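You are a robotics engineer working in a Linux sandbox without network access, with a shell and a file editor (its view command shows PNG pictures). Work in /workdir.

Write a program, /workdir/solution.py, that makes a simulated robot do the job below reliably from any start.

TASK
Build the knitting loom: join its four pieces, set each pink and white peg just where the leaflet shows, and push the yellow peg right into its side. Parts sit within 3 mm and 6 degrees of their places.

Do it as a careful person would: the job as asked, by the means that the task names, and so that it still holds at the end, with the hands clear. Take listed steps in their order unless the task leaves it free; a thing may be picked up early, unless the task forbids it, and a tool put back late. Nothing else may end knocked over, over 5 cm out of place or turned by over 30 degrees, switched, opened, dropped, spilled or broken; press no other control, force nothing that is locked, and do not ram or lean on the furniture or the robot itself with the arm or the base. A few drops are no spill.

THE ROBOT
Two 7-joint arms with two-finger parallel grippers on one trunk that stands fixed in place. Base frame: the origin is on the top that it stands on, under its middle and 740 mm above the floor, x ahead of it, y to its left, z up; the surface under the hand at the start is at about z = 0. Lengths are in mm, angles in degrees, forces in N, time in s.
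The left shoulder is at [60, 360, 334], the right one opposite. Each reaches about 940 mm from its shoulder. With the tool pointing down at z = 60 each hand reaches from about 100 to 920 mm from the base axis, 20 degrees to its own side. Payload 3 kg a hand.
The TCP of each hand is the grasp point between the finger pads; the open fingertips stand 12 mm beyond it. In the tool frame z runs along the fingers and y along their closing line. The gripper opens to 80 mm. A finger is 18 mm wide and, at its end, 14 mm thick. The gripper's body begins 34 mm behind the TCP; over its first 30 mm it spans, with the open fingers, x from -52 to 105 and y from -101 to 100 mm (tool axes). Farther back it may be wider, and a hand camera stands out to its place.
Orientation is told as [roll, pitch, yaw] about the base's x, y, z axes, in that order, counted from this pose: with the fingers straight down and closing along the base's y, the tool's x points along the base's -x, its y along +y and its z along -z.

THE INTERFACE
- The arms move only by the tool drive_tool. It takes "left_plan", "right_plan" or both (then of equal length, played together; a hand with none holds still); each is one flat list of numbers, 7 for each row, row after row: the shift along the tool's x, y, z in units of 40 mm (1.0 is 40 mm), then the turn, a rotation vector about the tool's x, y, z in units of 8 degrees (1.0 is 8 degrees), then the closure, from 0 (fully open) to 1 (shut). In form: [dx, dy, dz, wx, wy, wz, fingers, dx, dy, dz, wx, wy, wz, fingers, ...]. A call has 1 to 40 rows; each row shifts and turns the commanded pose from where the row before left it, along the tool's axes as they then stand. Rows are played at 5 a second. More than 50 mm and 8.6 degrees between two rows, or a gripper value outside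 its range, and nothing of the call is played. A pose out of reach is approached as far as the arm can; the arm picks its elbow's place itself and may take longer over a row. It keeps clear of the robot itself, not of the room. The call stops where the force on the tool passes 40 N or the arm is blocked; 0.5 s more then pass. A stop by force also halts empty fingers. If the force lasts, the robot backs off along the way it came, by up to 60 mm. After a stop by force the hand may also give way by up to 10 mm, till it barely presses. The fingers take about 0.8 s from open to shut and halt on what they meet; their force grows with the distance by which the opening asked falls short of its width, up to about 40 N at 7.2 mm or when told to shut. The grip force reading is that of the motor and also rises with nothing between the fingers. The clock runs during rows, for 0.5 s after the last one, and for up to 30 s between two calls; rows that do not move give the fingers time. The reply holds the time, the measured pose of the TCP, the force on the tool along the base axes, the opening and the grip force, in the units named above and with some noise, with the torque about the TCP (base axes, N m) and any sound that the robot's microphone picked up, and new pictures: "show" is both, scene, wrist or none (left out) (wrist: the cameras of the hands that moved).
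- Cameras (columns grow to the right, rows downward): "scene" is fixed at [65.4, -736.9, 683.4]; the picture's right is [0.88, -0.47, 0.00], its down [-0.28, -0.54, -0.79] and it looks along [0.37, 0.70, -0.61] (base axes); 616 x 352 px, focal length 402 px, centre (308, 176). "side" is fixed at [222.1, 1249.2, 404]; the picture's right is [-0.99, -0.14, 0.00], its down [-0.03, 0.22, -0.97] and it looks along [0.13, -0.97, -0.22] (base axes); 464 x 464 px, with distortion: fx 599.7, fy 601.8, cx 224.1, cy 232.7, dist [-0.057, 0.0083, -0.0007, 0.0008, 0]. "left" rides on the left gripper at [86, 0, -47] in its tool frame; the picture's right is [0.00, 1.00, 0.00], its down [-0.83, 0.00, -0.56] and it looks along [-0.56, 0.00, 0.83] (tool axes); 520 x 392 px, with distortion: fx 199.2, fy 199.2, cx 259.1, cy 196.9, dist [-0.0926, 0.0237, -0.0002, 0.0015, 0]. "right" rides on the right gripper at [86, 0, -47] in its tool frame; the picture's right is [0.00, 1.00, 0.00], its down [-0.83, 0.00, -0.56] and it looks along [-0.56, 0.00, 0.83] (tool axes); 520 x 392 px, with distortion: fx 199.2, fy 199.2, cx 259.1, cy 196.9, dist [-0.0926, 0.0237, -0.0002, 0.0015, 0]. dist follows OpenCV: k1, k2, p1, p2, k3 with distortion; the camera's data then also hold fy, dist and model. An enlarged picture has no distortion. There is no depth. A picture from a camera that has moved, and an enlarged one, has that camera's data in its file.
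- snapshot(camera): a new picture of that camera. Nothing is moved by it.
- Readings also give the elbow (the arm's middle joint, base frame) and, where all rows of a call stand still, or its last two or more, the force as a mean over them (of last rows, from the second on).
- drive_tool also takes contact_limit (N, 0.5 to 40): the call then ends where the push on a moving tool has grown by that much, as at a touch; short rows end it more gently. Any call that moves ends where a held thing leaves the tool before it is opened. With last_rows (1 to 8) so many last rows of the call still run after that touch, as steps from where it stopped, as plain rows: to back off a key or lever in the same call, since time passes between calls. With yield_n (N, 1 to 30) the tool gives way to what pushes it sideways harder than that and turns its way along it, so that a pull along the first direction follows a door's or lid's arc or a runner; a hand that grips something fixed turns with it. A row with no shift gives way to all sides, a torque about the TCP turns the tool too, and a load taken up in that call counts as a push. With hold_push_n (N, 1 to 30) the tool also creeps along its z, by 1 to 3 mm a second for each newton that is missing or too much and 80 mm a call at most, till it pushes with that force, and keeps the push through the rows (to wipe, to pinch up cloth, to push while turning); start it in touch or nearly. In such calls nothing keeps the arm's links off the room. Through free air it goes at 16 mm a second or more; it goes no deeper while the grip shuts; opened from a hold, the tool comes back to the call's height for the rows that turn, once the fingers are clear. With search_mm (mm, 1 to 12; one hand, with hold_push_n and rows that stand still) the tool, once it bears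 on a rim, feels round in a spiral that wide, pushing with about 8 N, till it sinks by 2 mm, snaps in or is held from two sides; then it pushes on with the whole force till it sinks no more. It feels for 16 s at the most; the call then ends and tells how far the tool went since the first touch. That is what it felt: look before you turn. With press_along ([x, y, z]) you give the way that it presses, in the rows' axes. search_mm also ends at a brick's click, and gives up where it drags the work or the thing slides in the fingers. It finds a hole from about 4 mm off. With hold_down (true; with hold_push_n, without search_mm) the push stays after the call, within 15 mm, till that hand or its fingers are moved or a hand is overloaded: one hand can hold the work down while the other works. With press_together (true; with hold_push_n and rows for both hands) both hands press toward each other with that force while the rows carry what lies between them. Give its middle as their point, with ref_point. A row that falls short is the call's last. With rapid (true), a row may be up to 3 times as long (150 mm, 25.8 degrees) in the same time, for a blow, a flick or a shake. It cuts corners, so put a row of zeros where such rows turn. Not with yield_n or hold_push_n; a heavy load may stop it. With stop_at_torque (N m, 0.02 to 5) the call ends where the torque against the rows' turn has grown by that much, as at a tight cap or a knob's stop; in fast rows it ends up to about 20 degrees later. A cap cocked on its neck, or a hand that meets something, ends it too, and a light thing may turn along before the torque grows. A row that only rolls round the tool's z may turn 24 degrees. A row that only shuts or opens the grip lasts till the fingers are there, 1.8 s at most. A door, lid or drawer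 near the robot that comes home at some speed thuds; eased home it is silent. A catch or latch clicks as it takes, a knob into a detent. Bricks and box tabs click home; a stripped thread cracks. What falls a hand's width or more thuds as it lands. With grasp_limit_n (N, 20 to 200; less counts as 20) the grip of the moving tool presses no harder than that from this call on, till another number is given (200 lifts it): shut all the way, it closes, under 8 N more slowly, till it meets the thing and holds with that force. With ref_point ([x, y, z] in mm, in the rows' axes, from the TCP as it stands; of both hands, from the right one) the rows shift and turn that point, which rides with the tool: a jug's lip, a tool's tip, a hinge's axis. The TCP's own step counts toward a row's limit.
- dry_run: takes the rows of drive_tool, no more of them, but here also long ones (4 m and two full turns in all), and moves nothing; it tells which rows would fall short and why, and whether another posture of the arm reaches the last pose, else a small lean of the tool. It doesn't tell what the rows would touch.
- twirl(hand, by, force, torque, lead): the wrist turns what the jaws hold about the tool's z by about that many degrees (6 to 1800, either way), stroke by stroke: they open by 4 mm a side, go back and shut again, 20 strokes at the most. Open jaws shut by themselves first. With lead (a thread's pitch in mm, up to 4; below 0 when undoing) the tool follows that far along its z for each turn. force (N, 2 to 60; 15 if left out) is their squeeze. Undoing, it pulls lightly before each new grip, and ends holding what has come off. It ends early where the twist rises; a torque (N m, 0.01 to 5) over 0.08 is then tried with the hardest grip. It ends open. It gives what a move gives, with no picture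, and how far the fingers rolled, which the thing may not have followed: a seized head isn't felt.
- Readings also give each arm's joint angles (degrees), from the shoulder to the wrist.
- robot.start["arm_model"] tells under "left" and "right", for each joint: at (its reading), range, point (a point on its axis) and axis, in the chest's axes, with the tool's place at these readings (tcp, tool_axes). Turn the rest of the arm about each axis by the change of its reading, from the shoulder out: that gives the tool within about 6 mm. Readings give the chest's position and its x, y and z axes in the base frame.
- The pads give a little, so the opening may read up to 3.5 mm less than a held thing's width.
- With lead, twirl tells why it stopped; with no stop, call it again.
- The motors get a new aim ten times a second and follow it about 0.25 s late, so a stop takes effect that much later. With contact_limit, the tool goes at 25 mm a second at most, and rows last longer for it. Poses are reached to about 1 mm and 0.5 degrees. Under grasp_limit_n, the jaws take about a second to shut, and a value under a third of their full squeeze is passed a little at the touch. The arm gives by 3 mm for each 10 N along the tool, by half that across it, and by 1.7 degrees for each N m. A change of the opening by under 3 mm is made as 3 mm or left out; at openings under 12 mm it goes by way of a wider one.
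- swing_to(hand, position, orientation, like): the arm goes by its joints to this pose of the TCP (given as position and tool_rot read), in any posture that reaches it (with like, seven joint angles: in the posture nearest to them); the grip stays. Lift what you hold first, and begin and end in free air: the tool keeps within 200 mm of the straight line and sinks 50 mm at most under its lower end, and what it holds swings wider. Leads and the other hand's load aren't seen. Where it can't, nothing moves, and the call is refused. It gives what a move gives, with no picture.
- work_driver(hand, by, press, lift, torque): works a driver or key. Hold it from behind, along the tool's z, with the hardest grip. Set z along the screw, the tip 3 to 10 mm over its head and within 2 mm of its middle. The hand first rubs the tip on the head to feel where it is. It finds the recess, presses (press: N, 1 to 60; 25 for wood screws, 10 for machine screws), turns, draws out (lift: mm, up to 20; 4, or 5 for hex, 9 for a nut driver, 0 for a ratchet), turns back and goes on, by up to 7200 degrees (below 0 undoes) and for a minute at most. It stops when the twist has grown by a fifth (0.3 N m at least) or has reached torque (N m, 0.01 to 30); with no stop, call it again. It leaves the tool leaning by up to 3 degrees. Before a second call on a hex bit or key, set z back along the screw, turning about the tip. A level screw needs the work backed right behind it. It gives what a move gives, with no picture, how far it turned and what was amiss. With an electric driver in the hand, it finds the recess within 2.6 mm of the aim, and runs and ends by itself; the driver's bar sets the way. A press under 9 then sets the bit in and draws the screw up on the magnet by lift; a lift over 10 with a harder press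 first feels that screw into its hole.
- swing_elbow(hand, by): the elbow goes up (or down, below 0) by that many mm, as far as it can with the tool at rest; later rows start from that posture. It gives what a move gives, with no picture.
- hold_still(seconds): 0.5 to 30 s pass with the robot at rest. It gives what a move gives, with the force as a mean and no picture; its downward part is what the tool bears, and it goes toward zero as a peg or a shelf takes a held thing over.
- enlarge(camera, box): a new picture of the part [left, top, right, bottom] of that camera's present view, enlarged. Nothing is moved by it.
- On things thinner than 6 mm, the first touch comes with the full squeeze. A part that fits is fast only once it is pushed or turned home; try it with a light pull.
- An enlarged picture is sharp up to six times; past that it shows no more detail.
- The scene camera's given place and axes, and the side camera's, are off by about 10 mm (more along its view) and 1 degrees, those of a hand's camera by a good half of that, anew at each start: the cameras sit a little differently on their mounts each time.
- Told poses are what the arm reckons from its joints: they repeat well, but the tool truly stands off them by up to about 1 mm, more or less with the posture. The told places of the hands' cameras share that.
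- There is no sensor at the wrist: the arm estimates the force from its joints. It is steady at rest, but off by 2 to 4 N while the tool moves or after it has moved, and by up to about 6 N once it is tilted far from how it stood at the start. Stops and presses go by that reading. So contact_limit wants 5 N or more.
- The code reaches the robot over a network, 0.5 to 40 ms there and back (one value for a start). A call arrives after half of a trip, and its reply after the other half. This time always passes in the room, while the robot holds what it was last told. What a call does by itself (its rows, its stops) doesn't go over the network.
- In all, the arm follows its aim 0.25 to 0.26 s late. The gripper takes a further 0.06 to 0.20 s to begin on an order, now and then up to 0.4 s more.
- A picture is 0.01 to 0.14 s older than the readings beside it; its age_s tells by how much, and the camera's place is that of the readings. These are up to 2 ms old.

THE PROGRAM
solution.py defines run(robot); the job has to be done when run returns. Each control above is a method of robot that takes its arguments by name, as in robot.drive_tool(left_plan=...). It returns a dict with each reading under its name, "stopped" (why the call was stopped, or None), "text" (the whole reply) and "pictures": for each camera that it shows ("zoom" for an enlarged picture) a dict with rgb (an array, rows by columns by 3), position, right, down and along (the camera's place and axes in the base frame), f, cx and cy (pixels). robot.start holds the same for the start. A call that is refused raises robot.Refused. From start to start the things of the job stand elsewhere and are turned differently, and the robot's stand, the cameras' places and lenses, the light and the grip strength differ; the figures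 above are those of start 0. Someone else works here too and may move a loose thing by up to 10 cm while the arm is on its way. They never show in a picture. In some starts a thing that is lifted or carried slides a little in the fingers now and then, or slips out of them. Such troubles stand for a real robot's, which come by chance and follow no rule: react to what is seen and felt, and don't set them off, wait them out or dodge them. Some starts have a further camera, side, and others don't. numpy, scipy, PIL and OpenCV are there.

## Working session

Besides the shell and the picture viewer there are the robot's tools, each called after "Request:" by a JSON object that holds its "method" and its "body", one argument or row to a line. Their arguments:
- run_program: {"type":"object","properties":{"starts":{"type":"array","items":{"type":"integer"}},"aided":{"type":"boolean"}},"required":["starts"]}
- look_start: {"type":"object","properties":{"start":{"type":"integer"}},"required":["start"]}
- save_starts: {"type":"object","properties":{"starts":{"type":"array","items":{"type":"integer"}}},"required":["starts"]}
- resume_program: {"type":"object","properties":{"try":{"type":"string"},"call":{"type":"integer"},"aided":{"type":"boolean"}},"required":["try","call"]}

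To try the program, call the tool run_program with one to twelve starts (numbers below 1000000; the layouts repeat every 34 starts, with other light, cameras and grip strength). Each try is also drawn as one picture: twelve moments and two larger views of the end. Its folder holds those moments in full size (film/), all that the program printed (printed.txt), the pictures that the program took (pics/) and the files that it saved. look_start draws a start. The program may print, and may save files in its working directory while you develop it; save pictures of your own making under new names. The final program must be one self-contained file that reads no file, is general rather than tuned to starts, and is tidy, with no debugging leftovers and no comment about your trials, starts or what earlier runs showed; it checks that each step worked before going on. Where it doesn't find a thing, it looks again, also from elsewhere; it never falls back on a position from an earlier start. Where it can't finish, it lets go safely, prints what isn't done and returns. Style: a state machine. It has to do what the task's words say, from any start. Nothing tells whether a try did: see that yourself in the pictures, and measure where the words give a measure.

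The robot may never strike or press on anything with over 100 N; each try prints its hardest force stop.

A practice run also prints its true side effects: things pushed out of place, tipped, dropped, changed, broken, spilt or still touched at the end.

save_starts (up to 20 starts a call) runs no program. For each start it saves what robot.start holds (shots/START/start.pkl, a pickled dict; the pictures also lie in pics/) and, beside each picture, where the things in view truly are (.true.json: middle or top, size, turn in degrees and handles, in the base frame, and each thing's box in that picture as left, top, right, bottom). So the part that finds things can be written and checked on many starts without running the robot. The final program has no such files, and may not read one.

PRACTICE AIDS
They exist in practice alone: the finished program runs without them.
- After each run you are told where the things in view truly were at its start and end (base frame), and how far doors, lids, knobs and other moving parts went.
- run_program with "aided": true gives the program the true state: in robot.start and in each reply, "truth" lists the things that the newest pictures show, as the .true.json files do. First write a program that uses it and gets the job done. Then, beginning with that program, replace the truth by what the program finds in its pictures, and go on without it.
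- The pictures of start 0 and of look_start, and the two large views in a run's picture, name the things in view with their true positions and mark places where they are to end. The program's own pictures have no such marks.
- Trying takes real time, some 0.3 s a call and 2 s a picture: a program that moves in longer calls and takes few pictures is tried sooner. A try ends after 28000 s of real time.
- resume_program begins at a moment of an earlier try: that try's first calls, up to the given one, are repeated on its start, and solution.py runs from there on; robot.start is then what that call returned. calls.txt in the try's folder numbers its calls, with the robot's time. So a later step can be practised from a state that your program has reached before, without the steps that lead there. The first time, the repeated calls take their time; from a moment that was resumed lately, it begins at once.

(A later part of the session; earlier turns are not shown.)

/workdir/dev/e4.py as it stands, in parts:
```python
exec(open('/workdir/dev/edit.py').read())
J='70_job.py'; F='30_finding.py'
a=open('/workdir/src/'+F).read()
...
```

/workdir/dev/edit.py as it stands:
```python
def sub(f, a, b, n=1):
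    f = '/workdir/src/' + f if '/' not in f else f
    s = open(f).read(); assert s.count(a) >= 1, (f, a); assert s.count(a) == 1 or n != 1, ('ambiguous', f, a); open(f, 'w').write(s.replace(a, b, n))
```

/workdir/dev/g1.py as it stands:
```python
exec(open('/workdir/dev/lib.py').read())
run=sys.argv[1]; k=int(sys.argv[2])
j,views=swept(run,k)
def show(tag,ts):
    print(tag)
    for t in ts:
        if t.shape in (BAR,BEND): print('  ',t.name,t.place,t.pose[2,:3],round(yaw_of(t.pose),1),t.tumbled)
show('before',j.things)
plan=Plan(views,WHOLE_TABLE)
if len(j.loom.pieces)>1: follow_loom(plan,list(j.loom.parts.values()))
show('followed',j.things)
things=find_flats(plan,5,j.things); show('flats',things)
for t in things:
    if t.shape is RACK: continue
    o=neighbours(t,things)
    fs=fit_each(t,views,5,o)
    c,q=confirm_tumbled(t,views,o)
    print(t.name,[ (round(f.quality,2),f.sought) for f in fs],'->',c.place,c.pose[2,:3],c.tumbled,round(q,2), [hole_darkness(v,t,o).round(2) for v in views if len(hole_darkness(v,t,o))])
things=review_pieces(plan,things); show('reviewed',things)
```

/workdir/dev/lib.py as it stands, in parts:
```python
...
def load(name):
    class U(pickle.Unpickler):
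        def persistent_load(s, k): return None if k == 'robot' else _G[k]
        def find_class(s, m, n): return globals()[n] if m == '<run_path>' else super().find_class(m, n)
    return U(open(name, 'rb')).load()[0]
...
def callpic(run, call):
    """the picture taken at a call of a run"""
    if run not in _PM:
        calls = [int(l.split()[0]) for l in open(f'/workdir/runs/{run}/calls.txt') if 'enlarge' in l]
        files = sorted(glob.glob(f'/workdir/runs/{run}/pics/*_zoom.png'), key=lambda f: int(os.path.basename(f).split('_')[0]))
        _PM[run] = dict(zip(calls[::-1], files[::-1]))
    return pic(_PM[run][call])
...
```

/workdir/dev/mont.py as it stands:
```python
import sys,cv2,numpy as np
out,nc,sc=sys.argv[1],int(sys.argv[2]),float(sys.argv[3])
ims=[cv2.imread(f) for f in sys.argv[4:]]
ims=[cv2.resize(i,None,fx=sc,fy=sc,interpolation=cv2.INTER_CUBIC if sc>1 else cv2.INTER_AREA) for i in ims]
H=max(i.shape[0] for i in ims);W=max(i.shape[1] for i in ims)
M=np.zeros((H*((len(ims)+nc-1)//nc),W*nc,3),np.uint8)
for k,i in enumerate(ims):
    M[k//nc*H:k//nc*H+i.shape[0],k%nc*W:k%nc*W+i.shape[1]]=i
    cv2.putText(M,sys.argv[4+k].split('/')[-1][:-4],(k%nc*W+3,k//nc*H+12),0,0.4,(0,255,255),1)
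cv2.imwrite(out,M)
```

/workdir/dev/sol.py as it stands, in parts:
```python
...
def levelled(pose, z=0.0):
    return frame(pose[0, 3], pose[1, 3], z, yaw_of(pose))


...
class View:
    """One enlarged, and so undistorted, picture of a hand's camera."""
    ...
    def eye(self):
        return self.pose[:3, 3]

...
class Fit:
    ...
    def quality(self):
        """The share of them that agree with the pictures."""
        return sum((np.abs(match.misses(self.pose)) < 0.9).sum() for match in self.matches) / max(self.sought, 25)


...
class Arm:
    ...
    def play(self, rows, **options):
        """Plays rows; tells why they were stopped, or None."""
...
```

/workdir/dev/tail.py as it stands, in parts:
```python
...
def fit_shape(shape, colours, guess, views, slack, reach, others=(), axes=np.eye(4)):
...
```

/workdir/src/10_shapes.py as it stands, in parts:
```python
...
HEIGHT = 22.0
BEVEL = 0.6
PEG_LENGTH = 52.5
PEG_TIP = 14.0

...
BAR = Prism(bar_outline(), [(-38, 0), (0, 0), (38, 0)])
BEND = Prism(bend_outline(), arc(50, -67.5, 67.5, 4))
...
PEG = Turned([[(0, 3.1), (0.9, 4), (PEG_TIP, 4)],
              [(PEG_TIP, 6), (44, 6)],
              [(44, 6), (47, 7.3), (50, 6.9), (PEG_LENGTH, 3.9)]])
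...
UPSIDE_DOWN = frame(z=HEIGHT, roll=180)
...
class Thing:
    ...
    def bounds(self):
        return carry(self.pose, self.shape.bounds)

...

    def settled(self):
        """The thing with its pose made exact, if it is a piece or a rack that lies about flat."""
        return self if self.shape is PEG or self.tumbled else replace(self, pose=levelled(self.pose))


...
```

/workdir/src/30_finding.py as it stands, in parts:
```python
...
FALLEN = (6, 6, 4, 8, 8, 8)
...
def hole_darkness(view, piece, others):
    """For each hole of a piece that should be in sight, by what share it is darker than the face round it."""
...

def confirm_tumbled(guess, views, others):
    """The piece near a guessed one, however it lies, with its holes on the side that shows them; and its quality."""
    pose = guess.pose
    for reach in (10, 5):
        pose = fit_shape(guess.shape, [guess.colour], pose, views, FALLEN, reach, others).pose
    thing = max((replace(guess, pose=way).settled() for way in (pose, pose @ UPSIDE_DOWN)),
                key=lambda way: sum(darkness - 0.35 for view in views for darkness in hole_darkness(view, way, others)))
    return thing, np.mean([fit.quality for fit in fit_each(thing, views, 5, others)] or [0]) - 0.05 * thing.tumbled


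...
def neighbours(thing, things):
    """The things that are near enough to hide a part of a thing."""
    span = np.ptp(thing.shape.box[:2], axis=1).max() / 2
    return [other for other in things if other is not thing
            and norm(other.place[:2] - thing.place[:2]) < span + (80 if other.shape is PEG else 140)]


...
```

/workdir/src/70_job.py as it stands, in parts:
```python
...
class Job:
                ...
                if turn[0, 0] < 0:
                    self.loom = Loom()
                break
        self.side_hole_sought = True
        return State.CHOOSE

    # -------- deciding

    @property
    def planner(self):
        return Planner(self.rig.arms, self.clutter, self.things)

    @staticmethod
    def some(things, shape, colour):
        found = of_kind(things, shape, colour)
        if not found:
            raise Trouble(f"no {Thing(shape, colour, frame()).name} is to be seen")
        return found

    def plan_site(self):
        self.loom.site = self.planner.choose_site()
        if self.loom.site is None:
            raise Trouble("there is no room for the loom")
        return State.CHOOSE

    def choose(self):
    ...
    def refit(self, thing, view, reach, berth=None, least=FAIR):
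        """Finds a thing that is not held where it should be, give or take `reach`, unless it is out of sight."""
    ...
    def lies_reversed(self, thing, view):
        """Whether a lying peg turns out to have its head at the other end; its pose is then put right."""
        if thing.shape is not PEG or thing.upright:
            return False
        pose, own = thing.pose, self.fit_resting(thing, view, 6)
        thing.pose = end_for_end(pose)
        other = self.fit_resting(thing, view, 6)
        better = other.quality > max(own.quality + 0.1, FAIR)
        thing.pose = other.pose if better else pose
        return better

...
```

```bash
cd /workdir && python3 - <<'E'
exec(open('dev/edit.py').read())
sub('10_shapes.py', '''    @property
    def tumbled(self):
        """Whether this is a piece that doesn't lie flat on the table with its holes up."""
        return self.shape in (BAR, BEND) and self.bounds[:len(self.shape.outline), 2].max() > 3.5
''', '''    @property
    def rise(self):
        """How far the underside of a piece or a rack is off the table at its highest corner."""
        return self.bounds[:len(self.shape.outline), 2].max()

    @property
    def tumbled(self):
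        """Whether this is a piece that doesn't lie flat on the table with its holes up."""
        return self.shape in (BAR, BEND) and self.rise > FLAT
''')
sub('10_shapes.py', '''    def settled(self):
        """The thing with its pose made exact, if it is a piece or a rack that lies about flat."""
        return self if self.shape is PEG or self.tumbled else replace(self, pose=levelled(self.pose))
''', '''    def settled(self, play=FLAT):
        """The thing with its pose made exact, if it is a piece or a rack that lies flat to within the play."""
        return self if self.shape is PEG or self.rise > play else replace(self, pose=levelled(self.pose))
''')
sub('10_shapes.py', "BEVEL = 0.6\n", "BEVEL = 0.6\nFLAT = 3.5\n")
sub('30_finding.py', '''def confirm_tumbled(guess, views, others):
    """The piece near a guessed one, however it lies, with its holes on the side that shows them; and its quality."""
    pose = guess.pose
    for reach in (10, 5):
        pose = fit_shape(guess.shape, [guess.colour], pose, views, FALLEN, reach, others).pose
    thing = max((replace(guess, pose=way).settled() for way in (pose, pose @ UPSIDE_DOWN)),
                key=lambda way: sum(darkness - 0.35 for view in views for darkness in hole_darkness(view, way, others)))
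''', '''def faced(piece, views, others):
    """The piece as it is or turned over: whichever has its holes on the face that shows them."""
    return max((piece, replace(piece, pose=piece.pose @ UPSIDE_DOWN)),
               key=lambda way: sum(darkness - 0.35 for view in views for darkness in hole_darkness(view, way, others)))


def confirm_tumbled(guess, views, others):
    """The piece near a guessed one, however it lies, and how well it fits."""
    pose = guess.pose
    for reach in (10, 5):
        pose = fit_shape(guess.shape, [guess.colour], pose, views, FALLEN, reach, others).pose
    thing = faced(replace(guess, pose=pose), views, others).settled(8)
''')
sub('70_job.py', '''        """Whether a lying peg turns out to have its head at the other end; its pose is then put right."""
        if thing.shape is not PEG or thing.upright:
            return False
''', '''        """Whether a piece turns out to have its holes on the other face, or a lying peg its head at the other end.

        Its pose is then put right.
        """
        if thing.shape is not PEG:
            pose = self.refit(thing, view, 6)
            thing.pose = faced(thing, [view], neighbours(thing, self.things)).settled().pose
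            return thing.pose[:3, 2] @ pose[:3, 2] < 0
        if thing.upright:
            return False
''')
E
bash dev/build.sh dev/tail.py; python3 dev/g1.py 057_start168 1 | tail -5
cat > dev/g2.py <<'E'
exec(open('/workdir/dev/lib.py').read())
import re
for run in sys.argv[1:]:
    L=open(f'/workdir/runs/{run}/log.txt').read()
    for m in re.finditer(r'FETCH call (\d+).*\n\s+fit (\d+) P',L):
        j=load(f'/workdir/runs/{run}/st{int(m[1]):04d}_fetch.pkl'); t=j.task
        v=View(callpic(run,int(m[2])),t.arm.camera,np.eye(4),t.grasp.opening); t.thing.pose=t.origin
        try: r=j.lies_reversed(t.thing,v)
        except Trouble as e: r=e
        print(run,m[2],t.thing.name,r,hole_darkness(v,t.thing,neighbours(t.thing,j.things)).round(2))
E
python3 dev/g2.py 057_start135 057_start168 057_start160 057_start163 057_start166 057_start138
```

```text
reviewed
   teal bar [431.63 -38.48  11.  ] [-0.  0.  1.] 50.4 False
   teal bend [459.4  452.83  11.  ] [-0.  0.  1.] -74.9 False
   teal bend [412.69 626.98  11.  ] [-0.  0.  1.] 105.3 False
   purple bar [387.92 527.46  11.  ] [-0.  0.  1.] -74.8 False
057_start135 60 purple bar False [0.82 0.78 0.79]
057_start135 123 purple bar False [0.9  0.89 0.87]
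057_start135 189 purple bar False [0.91 0.88 0.86]
057_start135 214 teal bend False [0.77 0.87 0.86]
057_start135 235 teal bend False [0.86 0.78 0.75 0.76]
057_start135 263 teal bend False [0.81 0.89 0.88 0.83]
057_start135 326 teal bend True [0.83 0.79 0.79 0.87]
057_start135 393 teal bend False [0.85 0.78 0.81 0.86]
057_start135 415 teal bend False [0.74 0.69 0.67 0.82]
057_start135 444 teal bar False [0.93 0.91 0.87]
057_start135 465 teal bar False [0.83 0.79 0.78]
057_start168 62 purple bar False [0.91 0.92 0.92]
057_start168 84 teal bend False [0.9  0.87 0.87]
057_start168 111 teal bend False [0.92 0.89 0.75]
057_start168 141 teal bar False [0.91 0.91 0.86]
057_start168 204 teal bar False [0.88 0.85 0.84]
057_start168 226 purple bar False [0.81 0.79 0.83]
057_start168 249 teal bend False [0.65 0.63 0.84 0.86]
057_start168 279 teal bend False [0.87 0.91 0.83]
057_start168 307 teal bar False [0.89 0.83 0.81]
057_start160 62 purple bar False [0.77 0.72 0.74]
057_start160 125 purple bar False [0.83 0.87 0.89]
057_start160 147 teal bend False [0.84 0.87 0.87 0.79]
057_start160 179 teal bend False [0.87 0.87 0.87 0.87]
057_start160 207 teal bar False [0.84 0.85 0.87]
057_start163 61 purple bar False [0.87 0.86 0.9 ]
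057_start163 128 purple bar the purple bar is not where it was [0.08 0.43 0.03]
057_start163 189 purple bar False [0.87 0.86 0.89]
057_start163 213 teal bend False [0.87 0.81 0.86 0.9 ]
057_start163 254 teal bend False [0.88 0.8  0.72 0.81]
057_start163 274 teal bend False [0.81 0.75 0.74 0.87]
057_start163 302 teal bar False [0.93 0.89 0.73]
057_start166 63 teal bend False [0.89 0.88 0.9  0.9 ]
057_start166 82 purple bar False [0.88 0.91 0.91]
057_start166 104 teal bend False [0.91 0.9  0.84 0.84]
057_start166 138 teal bend False [0.86 0.91 0.9  0.87]
057_start166 199 teal bend False [0.91 0.95 0.89]
057_start166 218 teal bend False [0.85 0.8  0.82 0.78]
057_start166 248 teal bar False [0.85 0.87 0.86]
057_start138 60 teal bar False [0.9  0.88 0.85]
057_start138 79 purple bar False [0.91 0.89 0.86]
057_start138 101 teal bend False [0.89 0.89 0.9  0.87]
057_start138 128 teal bend False [0.91 0.84 0.93 0.95]
057_start138 148 teal bend False [0.82 0.74 0.77 0.78]
057_start138 179 teal bar False [0.86 0.91 0.87]
```

```bash
cd /workdir && python3 dev/y3.py 057_start156 057_start160 057_start163 057_start138 057_start135 057_start141 057_start166 057_start168; for r in 156 160 163 138 141 166; do python3 dev/sum.py 057_start$r | grep -E "==|!!|ee|yellow peg|gap|ok [2-9]|ok 1\.[5-9]" | cut -c1-150; done
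```

```text
057_start156 1.0 [ 0.1  -0.58  0.21] eye [-194.   70.   90.]
057_start160 0.99 [ 0.19 -0.11  0.27] eye [-197.   76.   86.]
057_start163 0.99 [ 0.23 -0.26  0.1 ] eye [-199.   74.   82.]
057_start138 0.97 [-0.24 -0.77  0.4 ] eye [-180.   71.   77.]
057_start135 1.0 [ 0.05 -0.1   0.45] eye [-188.   79.   88.]
057_start141 1.0 [ 0.09 -0.24  0.32] eye [-193.   78.   80.]
057_start166 1.0 [ 0.46 -0.07  0.06] eye [-187.   78.   88.]
057_start168 0.99 [ 0.33 -0.18  0.21] eye [-197.   75.   82.]
== 057_start156
 159 teal bar r c0.1 L-0/-0 (gap 1.44)e ok 0.83
 542 yellow peg r c3.8 L-0/-0 e ok 1.34
== 057_start160
   !! ! 67 drive_tool stopped in row 4 (right hand): the held thing left the tool; the commanded pose is now the  [(
   !! CARRY call 66 TROUBLE the right hand did not arrive: stopped in row 4 (right hand): the held thing left the tool; the commanded pose is now the 
 173 right bend l c0.4 L-0/0 e ok 2.1
 201 teal bar r c0.3 L-0/1 (gap -1.01)e ok 0.8
 620 yellow peg l c3.9 L-0/-0 e ok 1.32
== 057_start163
   !! ! 66 drive_tool stopped in row 4 (left hand): the held thing left the tool; the commanded pose is now the   [(
   !! CARRY call 65 TROUBLE the left hand did not arrive: stopped in row 4 (left hand): the held thing left the tool; the commanded pose is now the me
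   !! FETCH call 125 TROUBLE the purple bar is not where it was
 298 teal bar r c0.2 L-0/0 (gap 1.14)e ok 0.75
 660 yellow peg r c3.9 L1/-0 e ok 0.92
== 057_start138
 144 right bend r c0.8 L-0/0 e ok 1.53
 172 teal bar l c0.1 L-0/1 (gap 1.0)e ok 0.91
 535 white peg 5 r c6.0 L31/30 e ok 2.22
 561 yellow peg r c7.1 L0/-0 e ok 1.33
== 057_start141
  82 left bend r c0.2 L-0/-0 e ok 1.6
 141 teal bar r c0.4 L-0/0 (gap 2.06)e ok 0.79
 533 yellow peg r c3.8 L-0/-0 e ok 1.37
== 057_start166
 100 left bend l c0.3 L-0/-0 e ok 1.72
   !! FETCH call 135 TROUBLE the teal bend is not where it was
 214 right bend r c0.6 L-0/-0 e ok 1.72
 241 teal bar l c0.2 L-0/0 (gap 0.19)e ok 0.37
   !! ! 319 drive_tool stopped in row 1 (left hand): it sank and bears again, or is held from two sides; the comm  [ ok 0.54
 664 yellow peg r c4.8 L-0/-0 e ok 1.42
```

View /tmp/a.png

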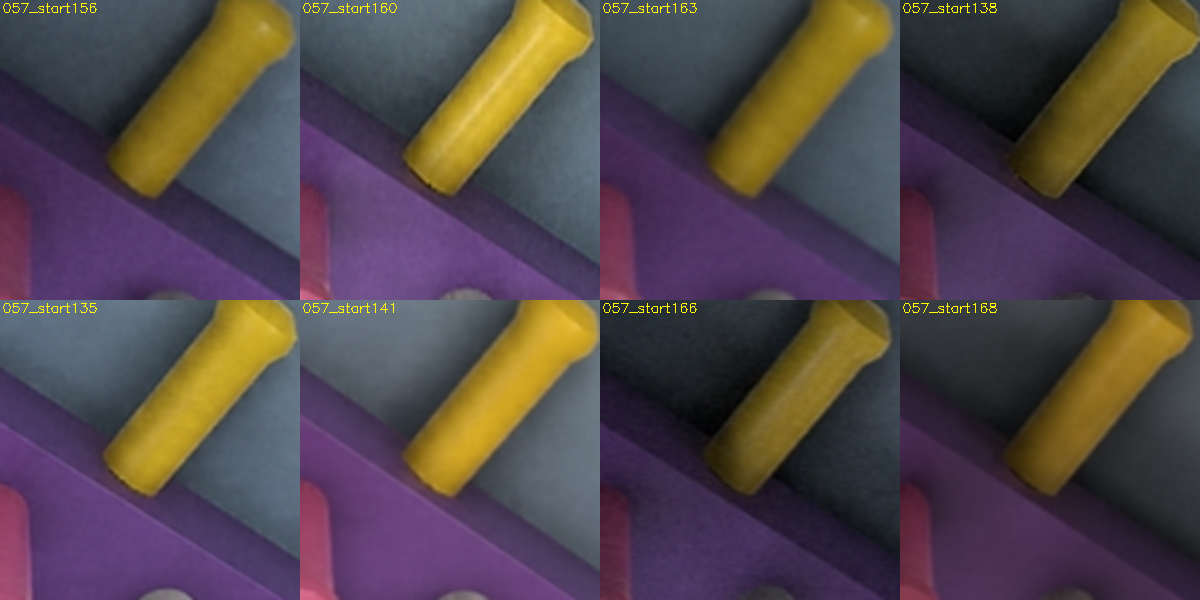

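Request:
{"method": "run_program", "body": {
  "starts": [170,171,173,174,176,177,179,180]
}}

```text
start 170: the program ran to its end; ended at 810 s after 654 calls; force stops 0; side effects: none; picture: runs/058_start170/film.png
truly, at the start (base frame, mm): knitting loom bar middle [207.0, -142.0, 11.0], turned -75.0 degrees; knitting loom bar middle [363.0, 153.0, 11.0], turned -160.0 degrees; knitting loom bend middle [272.0, -12.0, 11.0], turned -94.0 degrees; knitting loom bend middle [427.0, -106.0, 11.0], turned -80.0 degrees; loom peg middle [308.0, 336.0, 26.0], turned -92.0 degrees; loom peg middle [364.0, 316.0, 36.0], turned -118.0 degrees; loom peg middle [439.0, 380.0, 6.0], turned 162.0 degrees; loom peg middle [402.0, 296.0, 36.0], turned -118.0 degrees; loom peg middle [462.0, 314.0, 36.0], turned -118.0 degrees; loom peg middle [410.0, 235.0, 6.0], turned 152.0 degrees; loom peg middle [530.0, 295.0, 26.0], turned 170.0 degrees; loom peg middle [228.0, -239.0, 26.0], turned 178.0 degrees; loom peg middle [250.0, -349.0, 26.0], turned 96.0 degrees; loom peg middle [432.0, -291.0, 26.0], turned 61.0 degrees; loom peg middle [408.0, -355.0, 36.0], turned -111.0 degrees; loom peg middle [465.0, -330.0, 36.0], turned -111.0 degrees
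truly, at the end (base frame, mm): knitting loom bar middle [303.0, 56.0, 11.0], turned -164.0 degrees; knitting loom bar middle [329.0, -40.0, 11.0], turned 16.0 degrees; knitting loom bend middle [229.0, -16.0, 11.0], turned -165.0 degrees; knitting loom bend middle [402.0, 32.0, 11.0], turned 16.0 degrees; loom peg middle [266.0, 46.0, 34.0], turned -137.0 degrees; loom peg middle [329.0, -40.0, 34.0], turned -154.0 degrees; loom peg middle [410.0, 55.0, 34.0], turned 79.0 degrees; loom peg middle [402.0, -16.0, 34.0], turned -147.0 degrees; loom peg middle [339.0, 66.0, 34.0], turned -150.0 degrees; loom peg middle [211.0, -1.0, 34.0], turned 154.0 degrees; loom peg middle [254.0, -57.0, 34.0], turned 85.0 degrees; loom peg middle [420.0, 18.0, 34.0], turned -152.0 degrees; loom peg middle [230.0, 33.0, 34.0], turned 100.0 degrees; loom peg middle [377.0, 73.0, 34.0], turned 132.0 degrees; loom peg middle [365.0, -29.0, 34.0], turned -88.0 degrees; loom peg middle [302.0, 56.0, 34.0], turned -79.0 degrees
The loom is built.
tasks 24 setbacks 0 calls 654 clock 809.6 real 1215

start 171: the program ran to its end; ended at 732 s after 568 calls; force stops 0; side effects: none; picture: runs/058_start171/film.png
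truly, at the start (base frame, mm): knitting loom bar middle [140.0, 122.0, 11.0], turned -95.0 degrees; knitting loom bar middle [453.0, 148.0, 11.0], turned -108.0 degrees; knitting loom bend middle [324.0, 80.0, 11.0], turned -64.0 degrees; knitting loom bend middle [353.0, -67.0, 11.0], turned -131.0 degrees; loom peg middle [340.0, 401.0, 26.0], turned 57.0 degrees; loom peg middle [202.0, 296.0, 36.0], turned -86.0 degrees; loom peg middle [243.0, 343.0, 36.0], turned -86.0 degrees; loom peg middle [246.0, 299.0, 36.0], turned -86.0 degrees; loom peg middle [287.0, 346.0, 36.0], turned -86.0 degrees; loom peg middle [290.0, 302.0, 36.0], turned -86.0 degrees; loom peg middle [470.0, 286.0, 26.0], turned 53.0 degrees; loom peg middle [258.0, -253.0, 36.0], turned -88.0 degrees; loom peg middle [166.0, -239.0, 26.0], turned 91.0 degrees; loom peg middle [302.0, -251.0, 36.0], turned -88.0 degrees; loom peg middle [304.0, -295.0, 36.0], turned -88.0 degrees; loom peg middle [334.0, -204.0, 6.0], turned -180.0 degrees
truly, at the end (base frame, mm): knitting loom bar middle [389.0, 541.0, 11.0], turned -73.0 degrees; knitting loom bar middle [485.0, 569.0, 11.0], turned -73.0 degrees; knitting loom bend middle [410.0, 641.0, 11.0], turned 107.0 degrees; knitting loom bend middle [463.0, 469.0, 11.0], turned -73.0 degrees; loom peg middle [503.0, 495.0, 34.0], turned 46.0 degrees; loom peg middle [459.0, 642.0, 34.0], turned -97.0 degrees; loom peg middle [485.0, 569.0, 34.0], turned -118.0 degrees; loom peg middle [400.0, 505.0, 34.0], turned -59.0 degrees; loom peg middle [388.0, 648.0, 34.0], turned -143.0 degrees; loom peg middle [378.0, 577.0, 34.0], turned -31.0 degrees; loom peg middle [448.0, 451.0, 34.0], turned 86.0 degrees; loom peg middle [425.0, 659.0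, 34.0], turned 37.0 degrees; loom peg middle [370.0, 615.0, 34.0], turned -92.0 degrees; loom peg middle [389.0, 541.0, 34.0], turned -14.0 degrees; loom peg middle [496.0, 533.0, 34.0], turned -26.0 degrees; loom peg middle [485.0, 462.0, 34.0], turned -40.0 degrees
The loom is built.
tasks 21 setbacks 0 calls 568 clock 732.4 real 1100

start 173: the program ran to its end; ended at 892 s after 692 calls; force stops 0; side effects: none; picture: runs/058_start173/film.png
truly, at the start (base frame, mm): knitting loom bar middle [209.0, -313.0, 11.0], turned -60.0 degrees; knitting loom bar middle [416.0, -192.0, 11.0], turned -96.0 degrees; knitting loom bend middle [98.0, -144.0, 11.0], turned 151.0 degrees; knitting loom bend middle [358.0, -365.0, 11.0], turned -141.0 degrees; loom peg middle [241.0, 140.0, 26.0], turned -58.0 degrees; loom peg middle [326.0, 38.0, 36.0], turned -113.0 degrees; loom peg middle [384.0, 61.0, 36.0], turned -113.0 degrees; loom peg middle [367.0, 21.0, 36.0], turned -113.0 degrees; loom peg middle [424.0, 45.0, 36.0], turned -113.0 degrees; loom peg middle [407.0, 4.0, 36.0], turned -113.0 degrees; loom peg middle [508.0, 25.0, 6.0], turned -81.0 degrees; loom peg middle [248.0, -459.0, 26.0], turned -122.0 degrees; loom peg middle [292.0, -627.0, 26.0], turned -137.0 degrees; loom peg middle [313.0, -508.0, 36.0], turned -90.0 degrees; loom peg middle [313.0, -552.0, 36.0], turned -90.0 degrees; loom peg middle [357.0, -508.0, 36.0], turned -90.0 degrees
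truly, at the end (base frame, mm): knitting loom bar middle [460.0, 250.0, 11.0], turned 152.0 degrees; knitting loom bar middle [412.0, 163.0, 11.0], turned -28.0 degrees; knitting loom bend middle [515.0, 164.0, 11.0], turned -29.0 degrees; knitting loom bend middle [357.0, 249.0, 11.0], turned 151.0 degrees; loom peg middle [426.0, 268.0, 34.0], turned -59.0 degrees; loom peg middle [346.0, 203.0, 34.0], turned -129.0 degrees; loom peg middle [536.0, 174.0, 34.0], turned -141.0 degrees; loom peg middle [481.0, 129.0, 34.0], turned -148.0 degrees; loom peg middle [412.0, 163.0, 34.0], turned -110.0 degrees; loom peg middle [493.0, 232.0, 34.0], turned -101.0 degrees; loom peg middle [355.0, 273.0, 34.0], turned 162.0 degrees; loom peg middle [336.0, 240.0, 34.0], turned -17.0 degrees; loom peg middle [378.0, 181.0, 34.0], turned -42.0 degrees; loom peg middle [391.0, 283.0, 34.0], turned -90.0 degrees; loom peg middle [525.0, 211.0, 34.0], turned 87.0 degrees; loom peg middle [460.0, 250.0, 34.0], turned 42.0 degrees
The loom is built.
tasks 24 setbacks 0 calls 692 clock 892.4 real 1287

start 174: the program ran to its end; ended at 786 s after 561 calls; force stops 0; side effects: none; picture: runs/058_start174/film.png
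truly, at the start (base frame, mm): knitting loom bar middle [187.0, -614.0, 11.0], turned 130.0 degrees; knitting loom bar middle [365.0, -541.0, 11.0], turned -15.0 degrees; knitting loom bend middle [345.0, -335.0, 11.0], turned -142.0 degrees; knitting loom bend middle [354.0, -676.0, 11.0], turned 7.0 degrees; loom peg middle [114.0, -220.0, 26.0], turned 128.0 degrees; loom peg middle [288.0, -180.0, 36.0], turned -103.0 degrees; loom peg middle [341.0, -147.0, 36.0], turned -103.0 degrees; loom peg middle [330.0, -190.0, 36.0], turned -103.0 degrees; loom peg middle [383.0, -157.0, 36.0], turned -103.0 degrees; loom peg middle [373.0, -200.0, 36.0], turned -103.0 degrees; loom peg middle [426.0, -168.0, 36.0], turned -103.0 degrees; loom peg middle [283.0, -843.0, 36.0], turned -78.0 degrees; loom peg middle [159.0, -793.0, 26.0], turned -92.0 degrees; loom peg middle [326.0, -834.0, 36.0], turned -78.0 degrees; loom peg middle [336.0, -877.0, 36.0], turned -78.0 degrees; loom peg middle [369.0, -825.0, 36.0], turned -78.0 degrees
truly, at the end (base frame, mm): knitting loom bar middle [362.0, 66.0, 11.0], turned -75.0 degrees; knitting loom bar middle [458.0, 91.0, 11.0], turned 106.0 degrees; knitting loom bend middle [434.0, -8.0, 11.0], turned -75.0 degrees; knitting loom bend middle [386.0, 165.0, 11.0], turned 105.0 degrees; loom peg middle [458.0, 91.0, 34.0], turned -169.0 degrees; loom peg middle [372.0, 29.0, 34.0], turned -75.0 degrees; loom peg middle [475.0, 16.0, 34.0], turned -88.0 degrees; loom peg middle [434.0, 165.0, 34.0], turned -104.0 degrees; loom peg middle [364.0, 173.0, 34.0], turned -45.0 degrees; loom peg middle [352.0, 102.0, 34.0], turned -48.0 degrees; loom peg middle [418.0, -26.0, 34.0], turned -88.0 degrees; loom peg middle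 [386.0, -7.0, 34.0], turned 65.0 degrees; loom peg middle [448.0, 128.0, 34.0], turned 34.0 degrees; loom peg middle [345.0, 140.0, 34.0], turned 36.0 degrees; loom peg middle [455.0, -16.0, 34.0], turned 16.0 degrees; loom peg middle [362.0, 66.0, 34.0], turned 26.0 degrees
The loom is built.
tasks 19 setbacks 0 calls 561 clock 785.5 real 1155

start 176: the program ran to its end; ended at 840 s after 660 calls; force stops 0; side effects: none; picture: runs/058_start176/film.png
truly, at the start (base frame, mm): knitting loom bar middle [214.0, -267.0, 11.0], turned -93.0 degrees; knitting loom bar middle [276.0, -90.0, 11.0], turned -149.0 degrees; knitting loom bend middle [230.0, 40.0, 11.0], turned 90.0 degrees; knitting loom bend middle [357.0, -255.0, 11.0], turned -173.0 degrees; loom peg middle [233.0, 203.0, 36.0], turned -89.0 degrees; loom peg middle [277.0, 247.0, 36.0], turned -89.0 degrees; loom peg middle [277.0, 203.0, 36.0], turned -89.0 degrees; loom peg middle [321.0, 248.0, 36.0], turned -89.0 degrees; loom peg middle [211.0, -453.0, 26.0], turned -7.0 degrees; loom peg middle [238.0, -585.0, 26.0], turned -81.0 degrees; loom peg middle [284.0, -335.0, 26.0], turned 57.0 degrees; loom peg middle [313.0, -452.0, 36.0], turned -90.0 degrees; loom peg middle [357.0, -408.0, 36.0], turned -90.0 degrees; loom peg middle [412.0, -507.0, 26.0], turned -134.0 degrees; loom peg middle [548.0, -387.0, 26.0], turned 105.0 degrees; anchor peg middle [484.0, -344.0, 16.0], turned -109.0 degrees
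truly, at the end (base frame, mm): knitting loom bar middle [479.0, -559.0, 11.0], turned -91.0 degrees; knitting loom bar middle [579.0, -560.0, 11.0], turned -90.0 degrees; knitting loom bend middle [528.0, -649.0, 11.0], turned -91.0 degrees; knitting loom bend middle [530.0, -470.0, 11.0], turned 90.0 degrees; loom peg middle [509.0, -663.0, 34.0], turned 129.0 degrees; loom peg middle [576.0, -483.0, 34.0], turned 147.0 degrees; loom peg middle [480.0, -521.0, 34.0], turned 69.0 degrees; loom peg middle [574.0, -637.0, 34.0], turned 171.0 degrees; loom peg middle [579.0, -560.0, 34.0], turned -106.0 degrees; loom peg middle [479.0, -597.0, 34.0], turned -169.0 degrees; loom peg middle [511.0, -456.0, 34.0], turned -125.0 degrees; loom peg middle [579.0, -522.0, 34.0], turned 106.0 degrees; loom peg middle [482.0, -635.0, 34.0], turned -98.0 degrees; loom peg middle [579.0, -598.0, 34.0], turned 107.0 degrees; loom peg middle [479.0, -559.0, 34.0], turned 11.0 degrees; loom peg middle [549.0, -456.0, 34.0], turned -121.0 degrees
call 181 CARRY: the right hand did not arrive: stopped in row 8 (right hand): the held thing left the tool; the commanded pose is now the measured one
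The loom is built.
tasks 22 setbacks 1 calls 660 clock 840.3 real 1305

start 177: the program ran to its end; ended at 845 s after 651 calls; force stops 0; side effects: none; picture: runs/058_start177/film.png
truly, at the start (base frame, mm): knitting loom bar middle [261.0, -302.0, 11.0], turned 12.0 degrees; knitting loom bar middle [246.0, -138.0, 11.0], turned 7.0 degrees; knitting loom bend middle [397.0, 165.0, 11.0], turned -18.0 degrees; knitting loom bend middle [311.0, -413.0, 11.0], turned -90.0 degrees; loom peg middle [214.0, 142.0, 26.0], turned 100.0 degrees; loom peg middle [166.0, -1.0, 36.0], turned -73.0 degrees; loom peg middle [208.0, 12.0, 36.0], turned -73.0 degrees; loom peg middle [187.0, -381.0, 26.0], turned -175.0 degrees; loom peg middle [194.0, -552.0, 26.0], turned 42.0 degrees; loom peg middle [379.0, -510.0, 36.0], turned -93.0 degrees; loom peg middle [377.0, -554.0, 36.0], turned -93.0 degrees; loom peg middle [423.0, -512.0, 36.0], turned -93.0 degrees; loom peg middle [421.0, -556.0, 36.0], turned -93.0 degrees; loom peg middle [456.0, -468.0, 6.0], turned -167.0 degrees; anchor peg middle [421.0, -327.0, 16.0], turned -92.0 degrees; loom peg rack middle [400.0, -533.0, 12.0], turned -93.0 degrees
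truly, at the end (base frame, mm): knitting loom bar middle [430.0, 157.0, 11.0], turned -29.0 degrees; knitting loom bar middle [480.0, 243.0, 11.0], turned 151.0 degrees; knitting loom bend middle [533.0, 156.0, 11.0], turned -30.0 degrees; knitting loom bend middle [377.0, 244.0, 11.0], turned 151.0 degrees; loom peg middle [411.0, 278.0, 34.0], turned 84.0 degrees; loom peg middle [544.0, 203.0, 34.0], turned 15.0 degrees; loom peg middle [535.0, 133.0, 34.0], turned -154.0 degrees; loom peg middle [463.0, 138.0, 34.0], turned -10.0 degrees; loom peg middle [480.0, 243.0, 34.0], turned -32.0 degrees; loom peg middle [355.0, 234.0, 34.0], turned -51.0 degrees; loom peg middle [397.0, 176.0, 34.0], turned -44.0 degrees; loom peg middle [374.0, 267.0, 34.0], turned -151.0 degrees; loom peg middle [499.0, 123.0, 34.0], turned 69.0 degrees; loom peg middle [513.0, 225.0, 34.0], turned 1.0 degrees; loom peg middle [430.0, 157.0, 34.0], turned -26.0 degrees; loom peg middle [366.0, 197.0, 34.0], turned -22.0 degrees
The loom is built.
tasks 24 setbacks 0 calls 651 clock 845.1 real 1195

start 179: the program ran to its end; ended at 958 s after 760 calls; force stops 0; side effects: none; picture: runs/058_start179/film.png
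truly, at the start (base frame, mm): knitting loom bar middle [213.0, -254.0, 11.0], turned 132.0 degrees; knitting loom bar middle [219.0, -402.0, 11.0], turned -57.0 degrees; knitting loom bend middle [361.0, -271.0, 11.0], turned -101.0 degrees; knitting loom bend middle [415.0, -514.0, 11.0], turned -90.0 degrees; loom peg middle [66.0, -184.0, 26.0], turned 152.0 degrees; loom peg middle [281.0, -78.0, 36.0], turned -113.0 degrees; loom peg middle [338.0, -55.0, 36.0], turned -113.0 degrees; loom peg middle [321.0, -95.0, 36.0], turned -113.0 degrees; loom peg middle [379.0, -72.0, 36.0], turned -113.0 degrees; loom peg middle [361.0, -113.0, 36.0], turned -113.0 degrees; loom peg middle [419.0, -90.0, 36.0], turned -113.0 degrees; loom peg middle [246.0, -723.0, 36.0], turned -92.0 degrees; loom peg middle [107.0, -685.0, 26.0], turned 58.0 degrees; loom peg middle [237.0, -640.0, 26.0], turned -63.0 degrees; loom peg middle [288.0, -769.0, 36.0], turned -92.0 degrees; loom peg middle [334.0, -726.0, 36.0], turned -92.0 degrees
truly, at the end (base frame, mm): knitting loom bar middle [402.0, 157.0, 11.0], turned 61.0 degrees; knitting loom bar middle [316.0, 206.0, 11.0], turned 61.0 degrees; knitting loom bend middle [316.0, 103.0, 11.0], turned -119.0 degrees; knitting loom bend middle [402.0, 260.0, 11.0], turned 61.0 degrees; loom peg middle [356.0, 271.0, 34.0], turned -161.0 degrees; loom peg middle [426.0, 263.0, 34.0], turned -131.0 degrees; loom peg middle [326.0, 82.0, 34.0], turned -132.0 degrees; loom peg middle [384.0, 124.0, 34.0], turned -104.0 degrees; loom peg middle [316.0, 206.0, 34.0], turned -135.0 degrees; loom peg middle [421.0, 191.0, 34.0], turned -131.0 degrees; loom peg middle [282.0, 137.0, 34.0], turned -93.0 degrees; loom peg middle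 [293.0, 100.0, 34.0], turned 32.0 degrees; loom peg middle [297.0, 173.0, 34.0], turned -165.0 degrees; loom peg middle [436.0, 226.0, 34.0], turned 61.0 degrees; loom peg middle [334.0, 240.0, 34.0], turned 13.0 degrees; loom peg middle [393.0, 282.0, 34.0], turned 117.0 degrees
call 150 CHOOSE: found no way to set the right bend
call 212 CARRY: the right hand did not arrive: stopped in row 16 (right hand): the held thing left the tool; the commanded pose is now the measured one
call 617 FETCH: the white peg is not where it was
The loom is built.
tasks 21 setbacks 3 calls 760 clock 957.5 real 1393

start 180: the program ran to its end; ended at 805 s after 588 calls; force stops 0; side effects: none; picture: runs/058_start180/film.png
truly, at the start (base frame, mm): knitting loom bar middle [215.0, -573.0, 11.0], turned 92.0 degrees; knitting loom bar middle [244.0, -369.0, 11.0], turned -102.0 degrees; knitting loom bend middle [378.0, -583.0, 11.0], turned -50.0 degrees; knitting loom bend middle [101.0, -570.0, 11.0], turned 109.0 degrees; loom peg middle [150.0, -200.0, 26.0], turned 159.0 degrees; loom peg middle [243.0, -216.0, 36.0], turned -90.0 degrees; loom peg middle [288.0, -172.0, 36.0], turned -90.0 degrees; loom peg middle [287.0, -216.0, 36.0], turned -90.0 degrees; loom peg middle [332.0, -173.0, 36.0], turned -90.0 degrees; loom peg middle [420.0, -253.0, 26.0], turned -86.0 degrees; loom peg middle [438.0, -160.0, 26.0], turned -13.0 degrees; loom peg middle [180.0, -690.0, 26.0], turned 166.0 degrees; loom peg middle [120.0, -871.0, 26.0], turned 172.0 degrees; loom peg middle [313.0, -808.0, 36.0], turned -90.0 degrees; loom peg middle [254.0, -744.0, 26.0], turned 11.0 degrees; loom peg middle [492.0, -651.0, 26.0], turned 0.0 degrees
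truly, at the end (base frame, mm): knitting loom bar middle [368.0, 23.0, 11.0], turned -31.0 degrees; knitting loom bar middle [420.0, 109.0, 11.0], turned -31.0 degrees; knitting loom bend middle [471.0, 20.0, 11.0], turned -31.0 degrees; knitting loom bend middle [317.0, 112.0, 11.0], turned 149.0 degrees; loom peg middle [336.0, 43.0, 34.0], turned -174.0 degrees; loom peg middle [295.0, 102.0, 34.0], turned -32.0 degrees; loom peg middle [420.0, 109.0, 34.0], turned -13.0 degrees; loom peg middle [484.0, 66.0, 34.0], turned -45.0 degrees; loom peg middle [352.0, 145.0, 34.0], turned -60.0 degrees; loom peg middle [401.0, 4.0, 34.0], turned -85.0 degrees; loom peg middle [473.0, -3.0, 34.0], turned 17.0 degrees; loom peg middle [453.0, 90.0, 34.0], turned -44.0 degrees; loom peg middle [493.0, 29.0, 34.0], turned -50.0 degrees; loom peg middle [315.0, 135.0, 34.0], turned -25.0 degrees; loom peg middle [305.0, 65.0, 34.0], turned 145.0 degrees; loom peg middle [368.0, 24.0, 34.0], turned 105.0 degrees
The loom is built.
tasks 21 setbacks 0 calls 588 clock 805.0 real 1235
```

```bash
cd /workdir; python3 dev/sum.py 058_start179 | cut -c1-170; sed -n '/FETCH call 61[0-9]/,/RECOVER/p' runs/058_start179/log.txt | cut -c1-200| head; grep -A14 "CHOOSE call 1[0-5][0-9]" runs/058_start179/log.txt | grep -E "CHOOSE|task|dry|TROUBLE" | cut -c1-230
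```

```text
== 058_start179

   found {'wood_f': 3, 'teal_f': 3, 'purple_f': 1, 'pink': 7, 'white': 7, 'yellow': 1} lying 0 seated 0 MB 382
   site [360. 180.] 60.0
  57 purple bar l c6.7 L30/30 
  79 left bend l c0.4 L-0/-0 e ok 1.41
 113 right bend r c0.2 L-0/0 e
   !! CHOOSE call 150 TROUBLE found no way to set the right bend
   found {'wood_f': 3, 'teal_f': 3, 'purple_f': 1, 'pink': 7, 'white': 7, 'yellow': 1} lying 0 seated 3 MB 442
 201 teal bar>spot r c6.8 L47/47 
   !! ! 212 drive_tool stopped in row 16 (right hand): the held thing left the tool; the commanded pose is now th  [
   !! CARRY call 209 TROUBLE the right hand did not arrive: stopped in row 16 (right hand): the held thing left the tool; the commanded pose is now the measured one
   found {'wood_f': 3, 'teal_f': 3, 'purple_f': 1, 'pink': 7, 'white': 7, 'yellow': 1} lying 0 seated 3 MB 444
 266 teal bar r c0.1 L-0/-0 (gap -0.66)e ok 0.58
 299 pink peg 3 r c0.6 L-0/-0 e ok 0.37
 323 pink peg 7 r c0.6 L-0/-0 e ok 0.33
 346 pink peg 2 r c0.6 L0/-0 e ok 0.37
 374 pink peg 1 r c0.5 L0/-0 e ok 0.48
 399 pink peg 5 r c0.6 L0/0 e ok 0.44
 424 pink peg 6 r c0.5 L-0/0 e ok 0.24
 449 pink peg 4 l c6.5 L0/1 e ok 0.34
 473 white peg 2 r c0.3 L-1/0 e ok 1.0
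 499 white peg 1 r c0.3 L-0/-0 e ok 0.2
 522 white peg 5 r c0.6 L-1/-0 e ok 0.68
 554 white peg 6 r c1.0 L-1/1 e ok 0.99
 583 white peg 4 r c1.4 L-0/-1 e ok 1.64
 613 white peg 7 r c1.4 L-0/-0 
   !! FETCH call 614 TROUBLE the white peg is not where it was
   found {'wood_f': 3, 'purple_f': 1, 'teal_f': 3, 'pink': 7, 'white': 7, 'yellow': 1} lying 0 seated 16 MB 446
 671 white peg 7 r c2.9 L15/15 e ok 0.62
 697 white peg 3 r c0.8 L-0/0 e ok 0.43
 725 yellow peg r c3.9 L1/0 e ok 0.77
INSPECT call 752 clock 940.2 real 1381
PARK call 758 clock 950.6 real 1389
FETCH call 614 clock 773.3 real 1200
      fit 617 T white r 6 q 0.54 n 74 [-1.    0.53  0.88] [-0.2   0.18 -0.  ]
  TROUBLE the white peg is not where it was
RECOVER call 617 clock 784.1 real 1204
CHOOSE call 113 clock 164.6 real 405
  task teal bend [ 415. -481.    0.] -> right bend [389. 229.  -1.] right cost 0.16 pick [-26. 369.  14.  -3.  -0.   0.] put [ 59. 718.  14.  61.   0.  -0.]
CHOOSE call 150 clock 209.2 real 452
  TROUBLE found no way to set the right bend
CHOOSE call 201 clock 241.3 real 519
  task teal bar [ 220. -402.    0.] -> spot [ 120. -840.    0.] right cost 6.8 pick [-19. 180.  17. -38.  47.   0.] put [-82. 501.  17.  22.  47.   0.]
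```

```bash
cd /workdir && sed -n '/CHOOSE call 113/,/CHOOSE call 150/p' runs/058_start179/log.txt | grep -v "r 0 q" | tail -42 | cut -c1-170; sed -n '/CHOOSE call 671/,/CARRY/p' runs/058_start179/log.txt | cut -c1-200 | head -6;  grep -A1 "CHOOSE call 613" runs/058_start179/log.txt | cut -c1-200; cd runs/058_start179; python3 ../../dev/mont.py /tmp/a.png 2 0.7 d0150_check.jpg d0617_fetch.jpg
```

```text
      fit 134 G purple r 2.5 q 0.96 n 99 [ 0.4  -0.19 -0.89] [-0.25 -0.43  0.43]
    meas [ 0.6   0.4  24.48  0.12 -0.37 -0.29] F [ 1.  -0.9  1.4] w 30.9
      fit 136 P teal r 2 q 0.73 n 88 [ 0.17 -0.35  0.19] [ 0.15 -0.67  0.12]
      fit 136 P teal r 2 q 0.79 n 78 [-0.02 -0.15 -2.1 ] [ 0.37 -0.14 -0.2 ]
      fit 136 P teal r 2 q 0.29 n 95 [-1.25  0.16 -0.99] [0.03 0.75 0.67]
      fit 136 P teal r 2 q 0.63 n 91 [ 0.58 -0.6   1.59] [-0.2  -1.46  0.29]
      fit 136 P teal r 9 q 0.89 n 85 [ 0.14 -0.17  0.58] [ 0.16 -0.3  -0.16]
      fit 136 P teal r 12 q 0.85 n 87 [ 0.18 -0.25 -7.41] [ 0.23 -0.35 -0.14]
      fit 136 G purple r 2.5 q 0.98 n 100 [-0.91  0.26 -0.71] [-0.27 -0.45 -0.44]
    meas [ 0.25  0.02 24.15  0.13 -0.17  0.36] F [ 1.1 -1.2  1.2] w 30.9
      fit 138 P teal r 2 q 0.85 n 88 [ 0.15 -0.29 -0.07] [ 0.18 -0.    0.44]
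      fit 138 P teal r 2 q 0.71 n 86 [-0.03 -0.11 -2.15] [-0.34  0.42  0.55]
      fit 138 P teal r 2 q 0.16 n 99 [-1.52  0.4   0.16] [0.44 0.19 0.81]
      fit 138 P teal r 2 q 0.73 n 89 [ 0.11 -0.29  1.97] [-0.24 -0.76  0.45]
      fit 138 G purple r 2.5 q 0.98 n 99 [-0.09  0.27 -0.75] [-0.28 -0.45  0.03]
    meas [-0.05 -1.08 25.05 -0.38 -0.09 -0.1 ] F [ 0.8 -0.6  0.1] w 31.1
      fit 140 P teal r 2 q 0.83 n 88 [ 0.16 -0.06 -0.03] [0.08 0.06 0.1 ]
      fit 140 P teal r 2 q 0.58 n 85 [-0.19 -0.2  -1.66] [-0.24  0.63  0.8 ]
      fit 140 P teal r 2 q 0.16 n 95 [-1.28  0.44 -0.17] [-0.19  0.75  0.77]
      fit 140 P teal r 2 q 0.71 n 89 [ 0.04 -0.29  2.33] [-0.06 -0.56  0.33]
      fit 140 P teal r 9 q 0.81 n 88 [ 0.08 -0.14 -0.03] [ 0.15 -0.03  0.23]
      fit 140 G purple r 2.5 q 0.98 n 97 [-0.67 -0.17 -0.95] [-0.26 -0.35 -0.03]
    meas [-0.13  0.23 24.93  0.23  0.23  0.27] F [ 0.9 -0.4  0.1] w 31.1
      fit 142 P teal r 2 q 0.92 n 104 [-0.16  0.04  0.15] [-0.08 -0.05 -0.03]
      fit 142 G purple r 2.5 q 0.97 n 94 [ 0.38  0.14 -0.82] [-0.22 -0.51 -0.01]
    meas [-0.57  0.21 12.84  0.45  0.38  0.39] F [-0.2 -1.   0. ] w 31.1
SEAT call 142 clock 203.4 real 445
      fit 143 P teal r 2 q 0.96 n 105 [0.02 0.06 0.05] [-0.07  0.04  0.02]
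      fit 143 G purple r 2.5 q 0.99 n 94 [-0.17  0.15 -0.85] [-0.21 -0.54 -0.01]
    meas [-0.66  0.1  13.1   0.39  0.42  0.35] F [-0.2 -1.   0. ] w 31.1
      fit 145 P teal r 2 q 0.91 n 105 [0.04 0.05 0.09] [-0.08  0.09  0.01]
      fit 145 G purple r 2.5 q 0.98 n 102 [-0.34 -0.29 -0.69] [-0.25 -0.53 -0.06]
    meas [-0.29  0.34 12.99  0.34  0.34 -0.18] F [-0.6 -1.8  0.1] w 31.1
      fit 147 P teal r 2 q 0.94 n 131 [-0.21  0.14  0.27] [-0.15  0.08 -0.2 ]
      fit 147 G purple r 2.5 q 0.97 n 98 [-0.07  0.41 -0.98] [-0.39 -0.47  0.31]
    meas [ 0.55  0.42  0.77  0.65  0.2  -0.18] F [-1.3 -0.4  2.1] w 31.1
RELEASE call 147 clock 206.9 real 450
CHECK call 149 clock 209.2 real 452
      fit 150 G purple+teal r 8 q 0.92 n 346 [-0.43  0.25 -1.72] [-0.15  0.05  0.02]
      fit 150 G purple r 2 q 0.91 n 255 [ 0.03  0.05 -1.74] [-0.26 -0.37 -0.1 ]
      fit 150 P teal r 6 q 0.99 n 227 [ 0.19 -0.41 -1.66] [-0.08  0.08 -0.37]
CHOOSE call 150 clock 209.2 real 452
CHOOSE call 671 clock 816.5 real 1269
  task white peg [ 332. -770.   10.] -> white peg 7 [364.  90.   8.] right cost 2.91 pick [-56. 491.  44.  25.  15.   0.] put [ 56. 543.  42.   4.  15.   0.]
FETCH call 672 clock 816.5 real 1283
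      fit 675 T white r 6 q 1.0 n 74 [-0.97  0.05  0.37] [-0.13  0.3  -0.  ]
      fit 678 T white r 3 q 0.8 n 95 [ 0.61 -0.18 -0.67] [ 0.08  0.13 -0.  ]
CARRY call 680 clock 854.5 real 1290
CHOOSE call 613 clock 773.3 real 1197
  task white peg [ 333. -771.    8.] -> white peg 7 [365.  89.   7.] right cost 1.43 pick [-56. 493.  42.  22.  -0.   0.] put [ 56. 542.  41.   5.  -0.  -0.]
```

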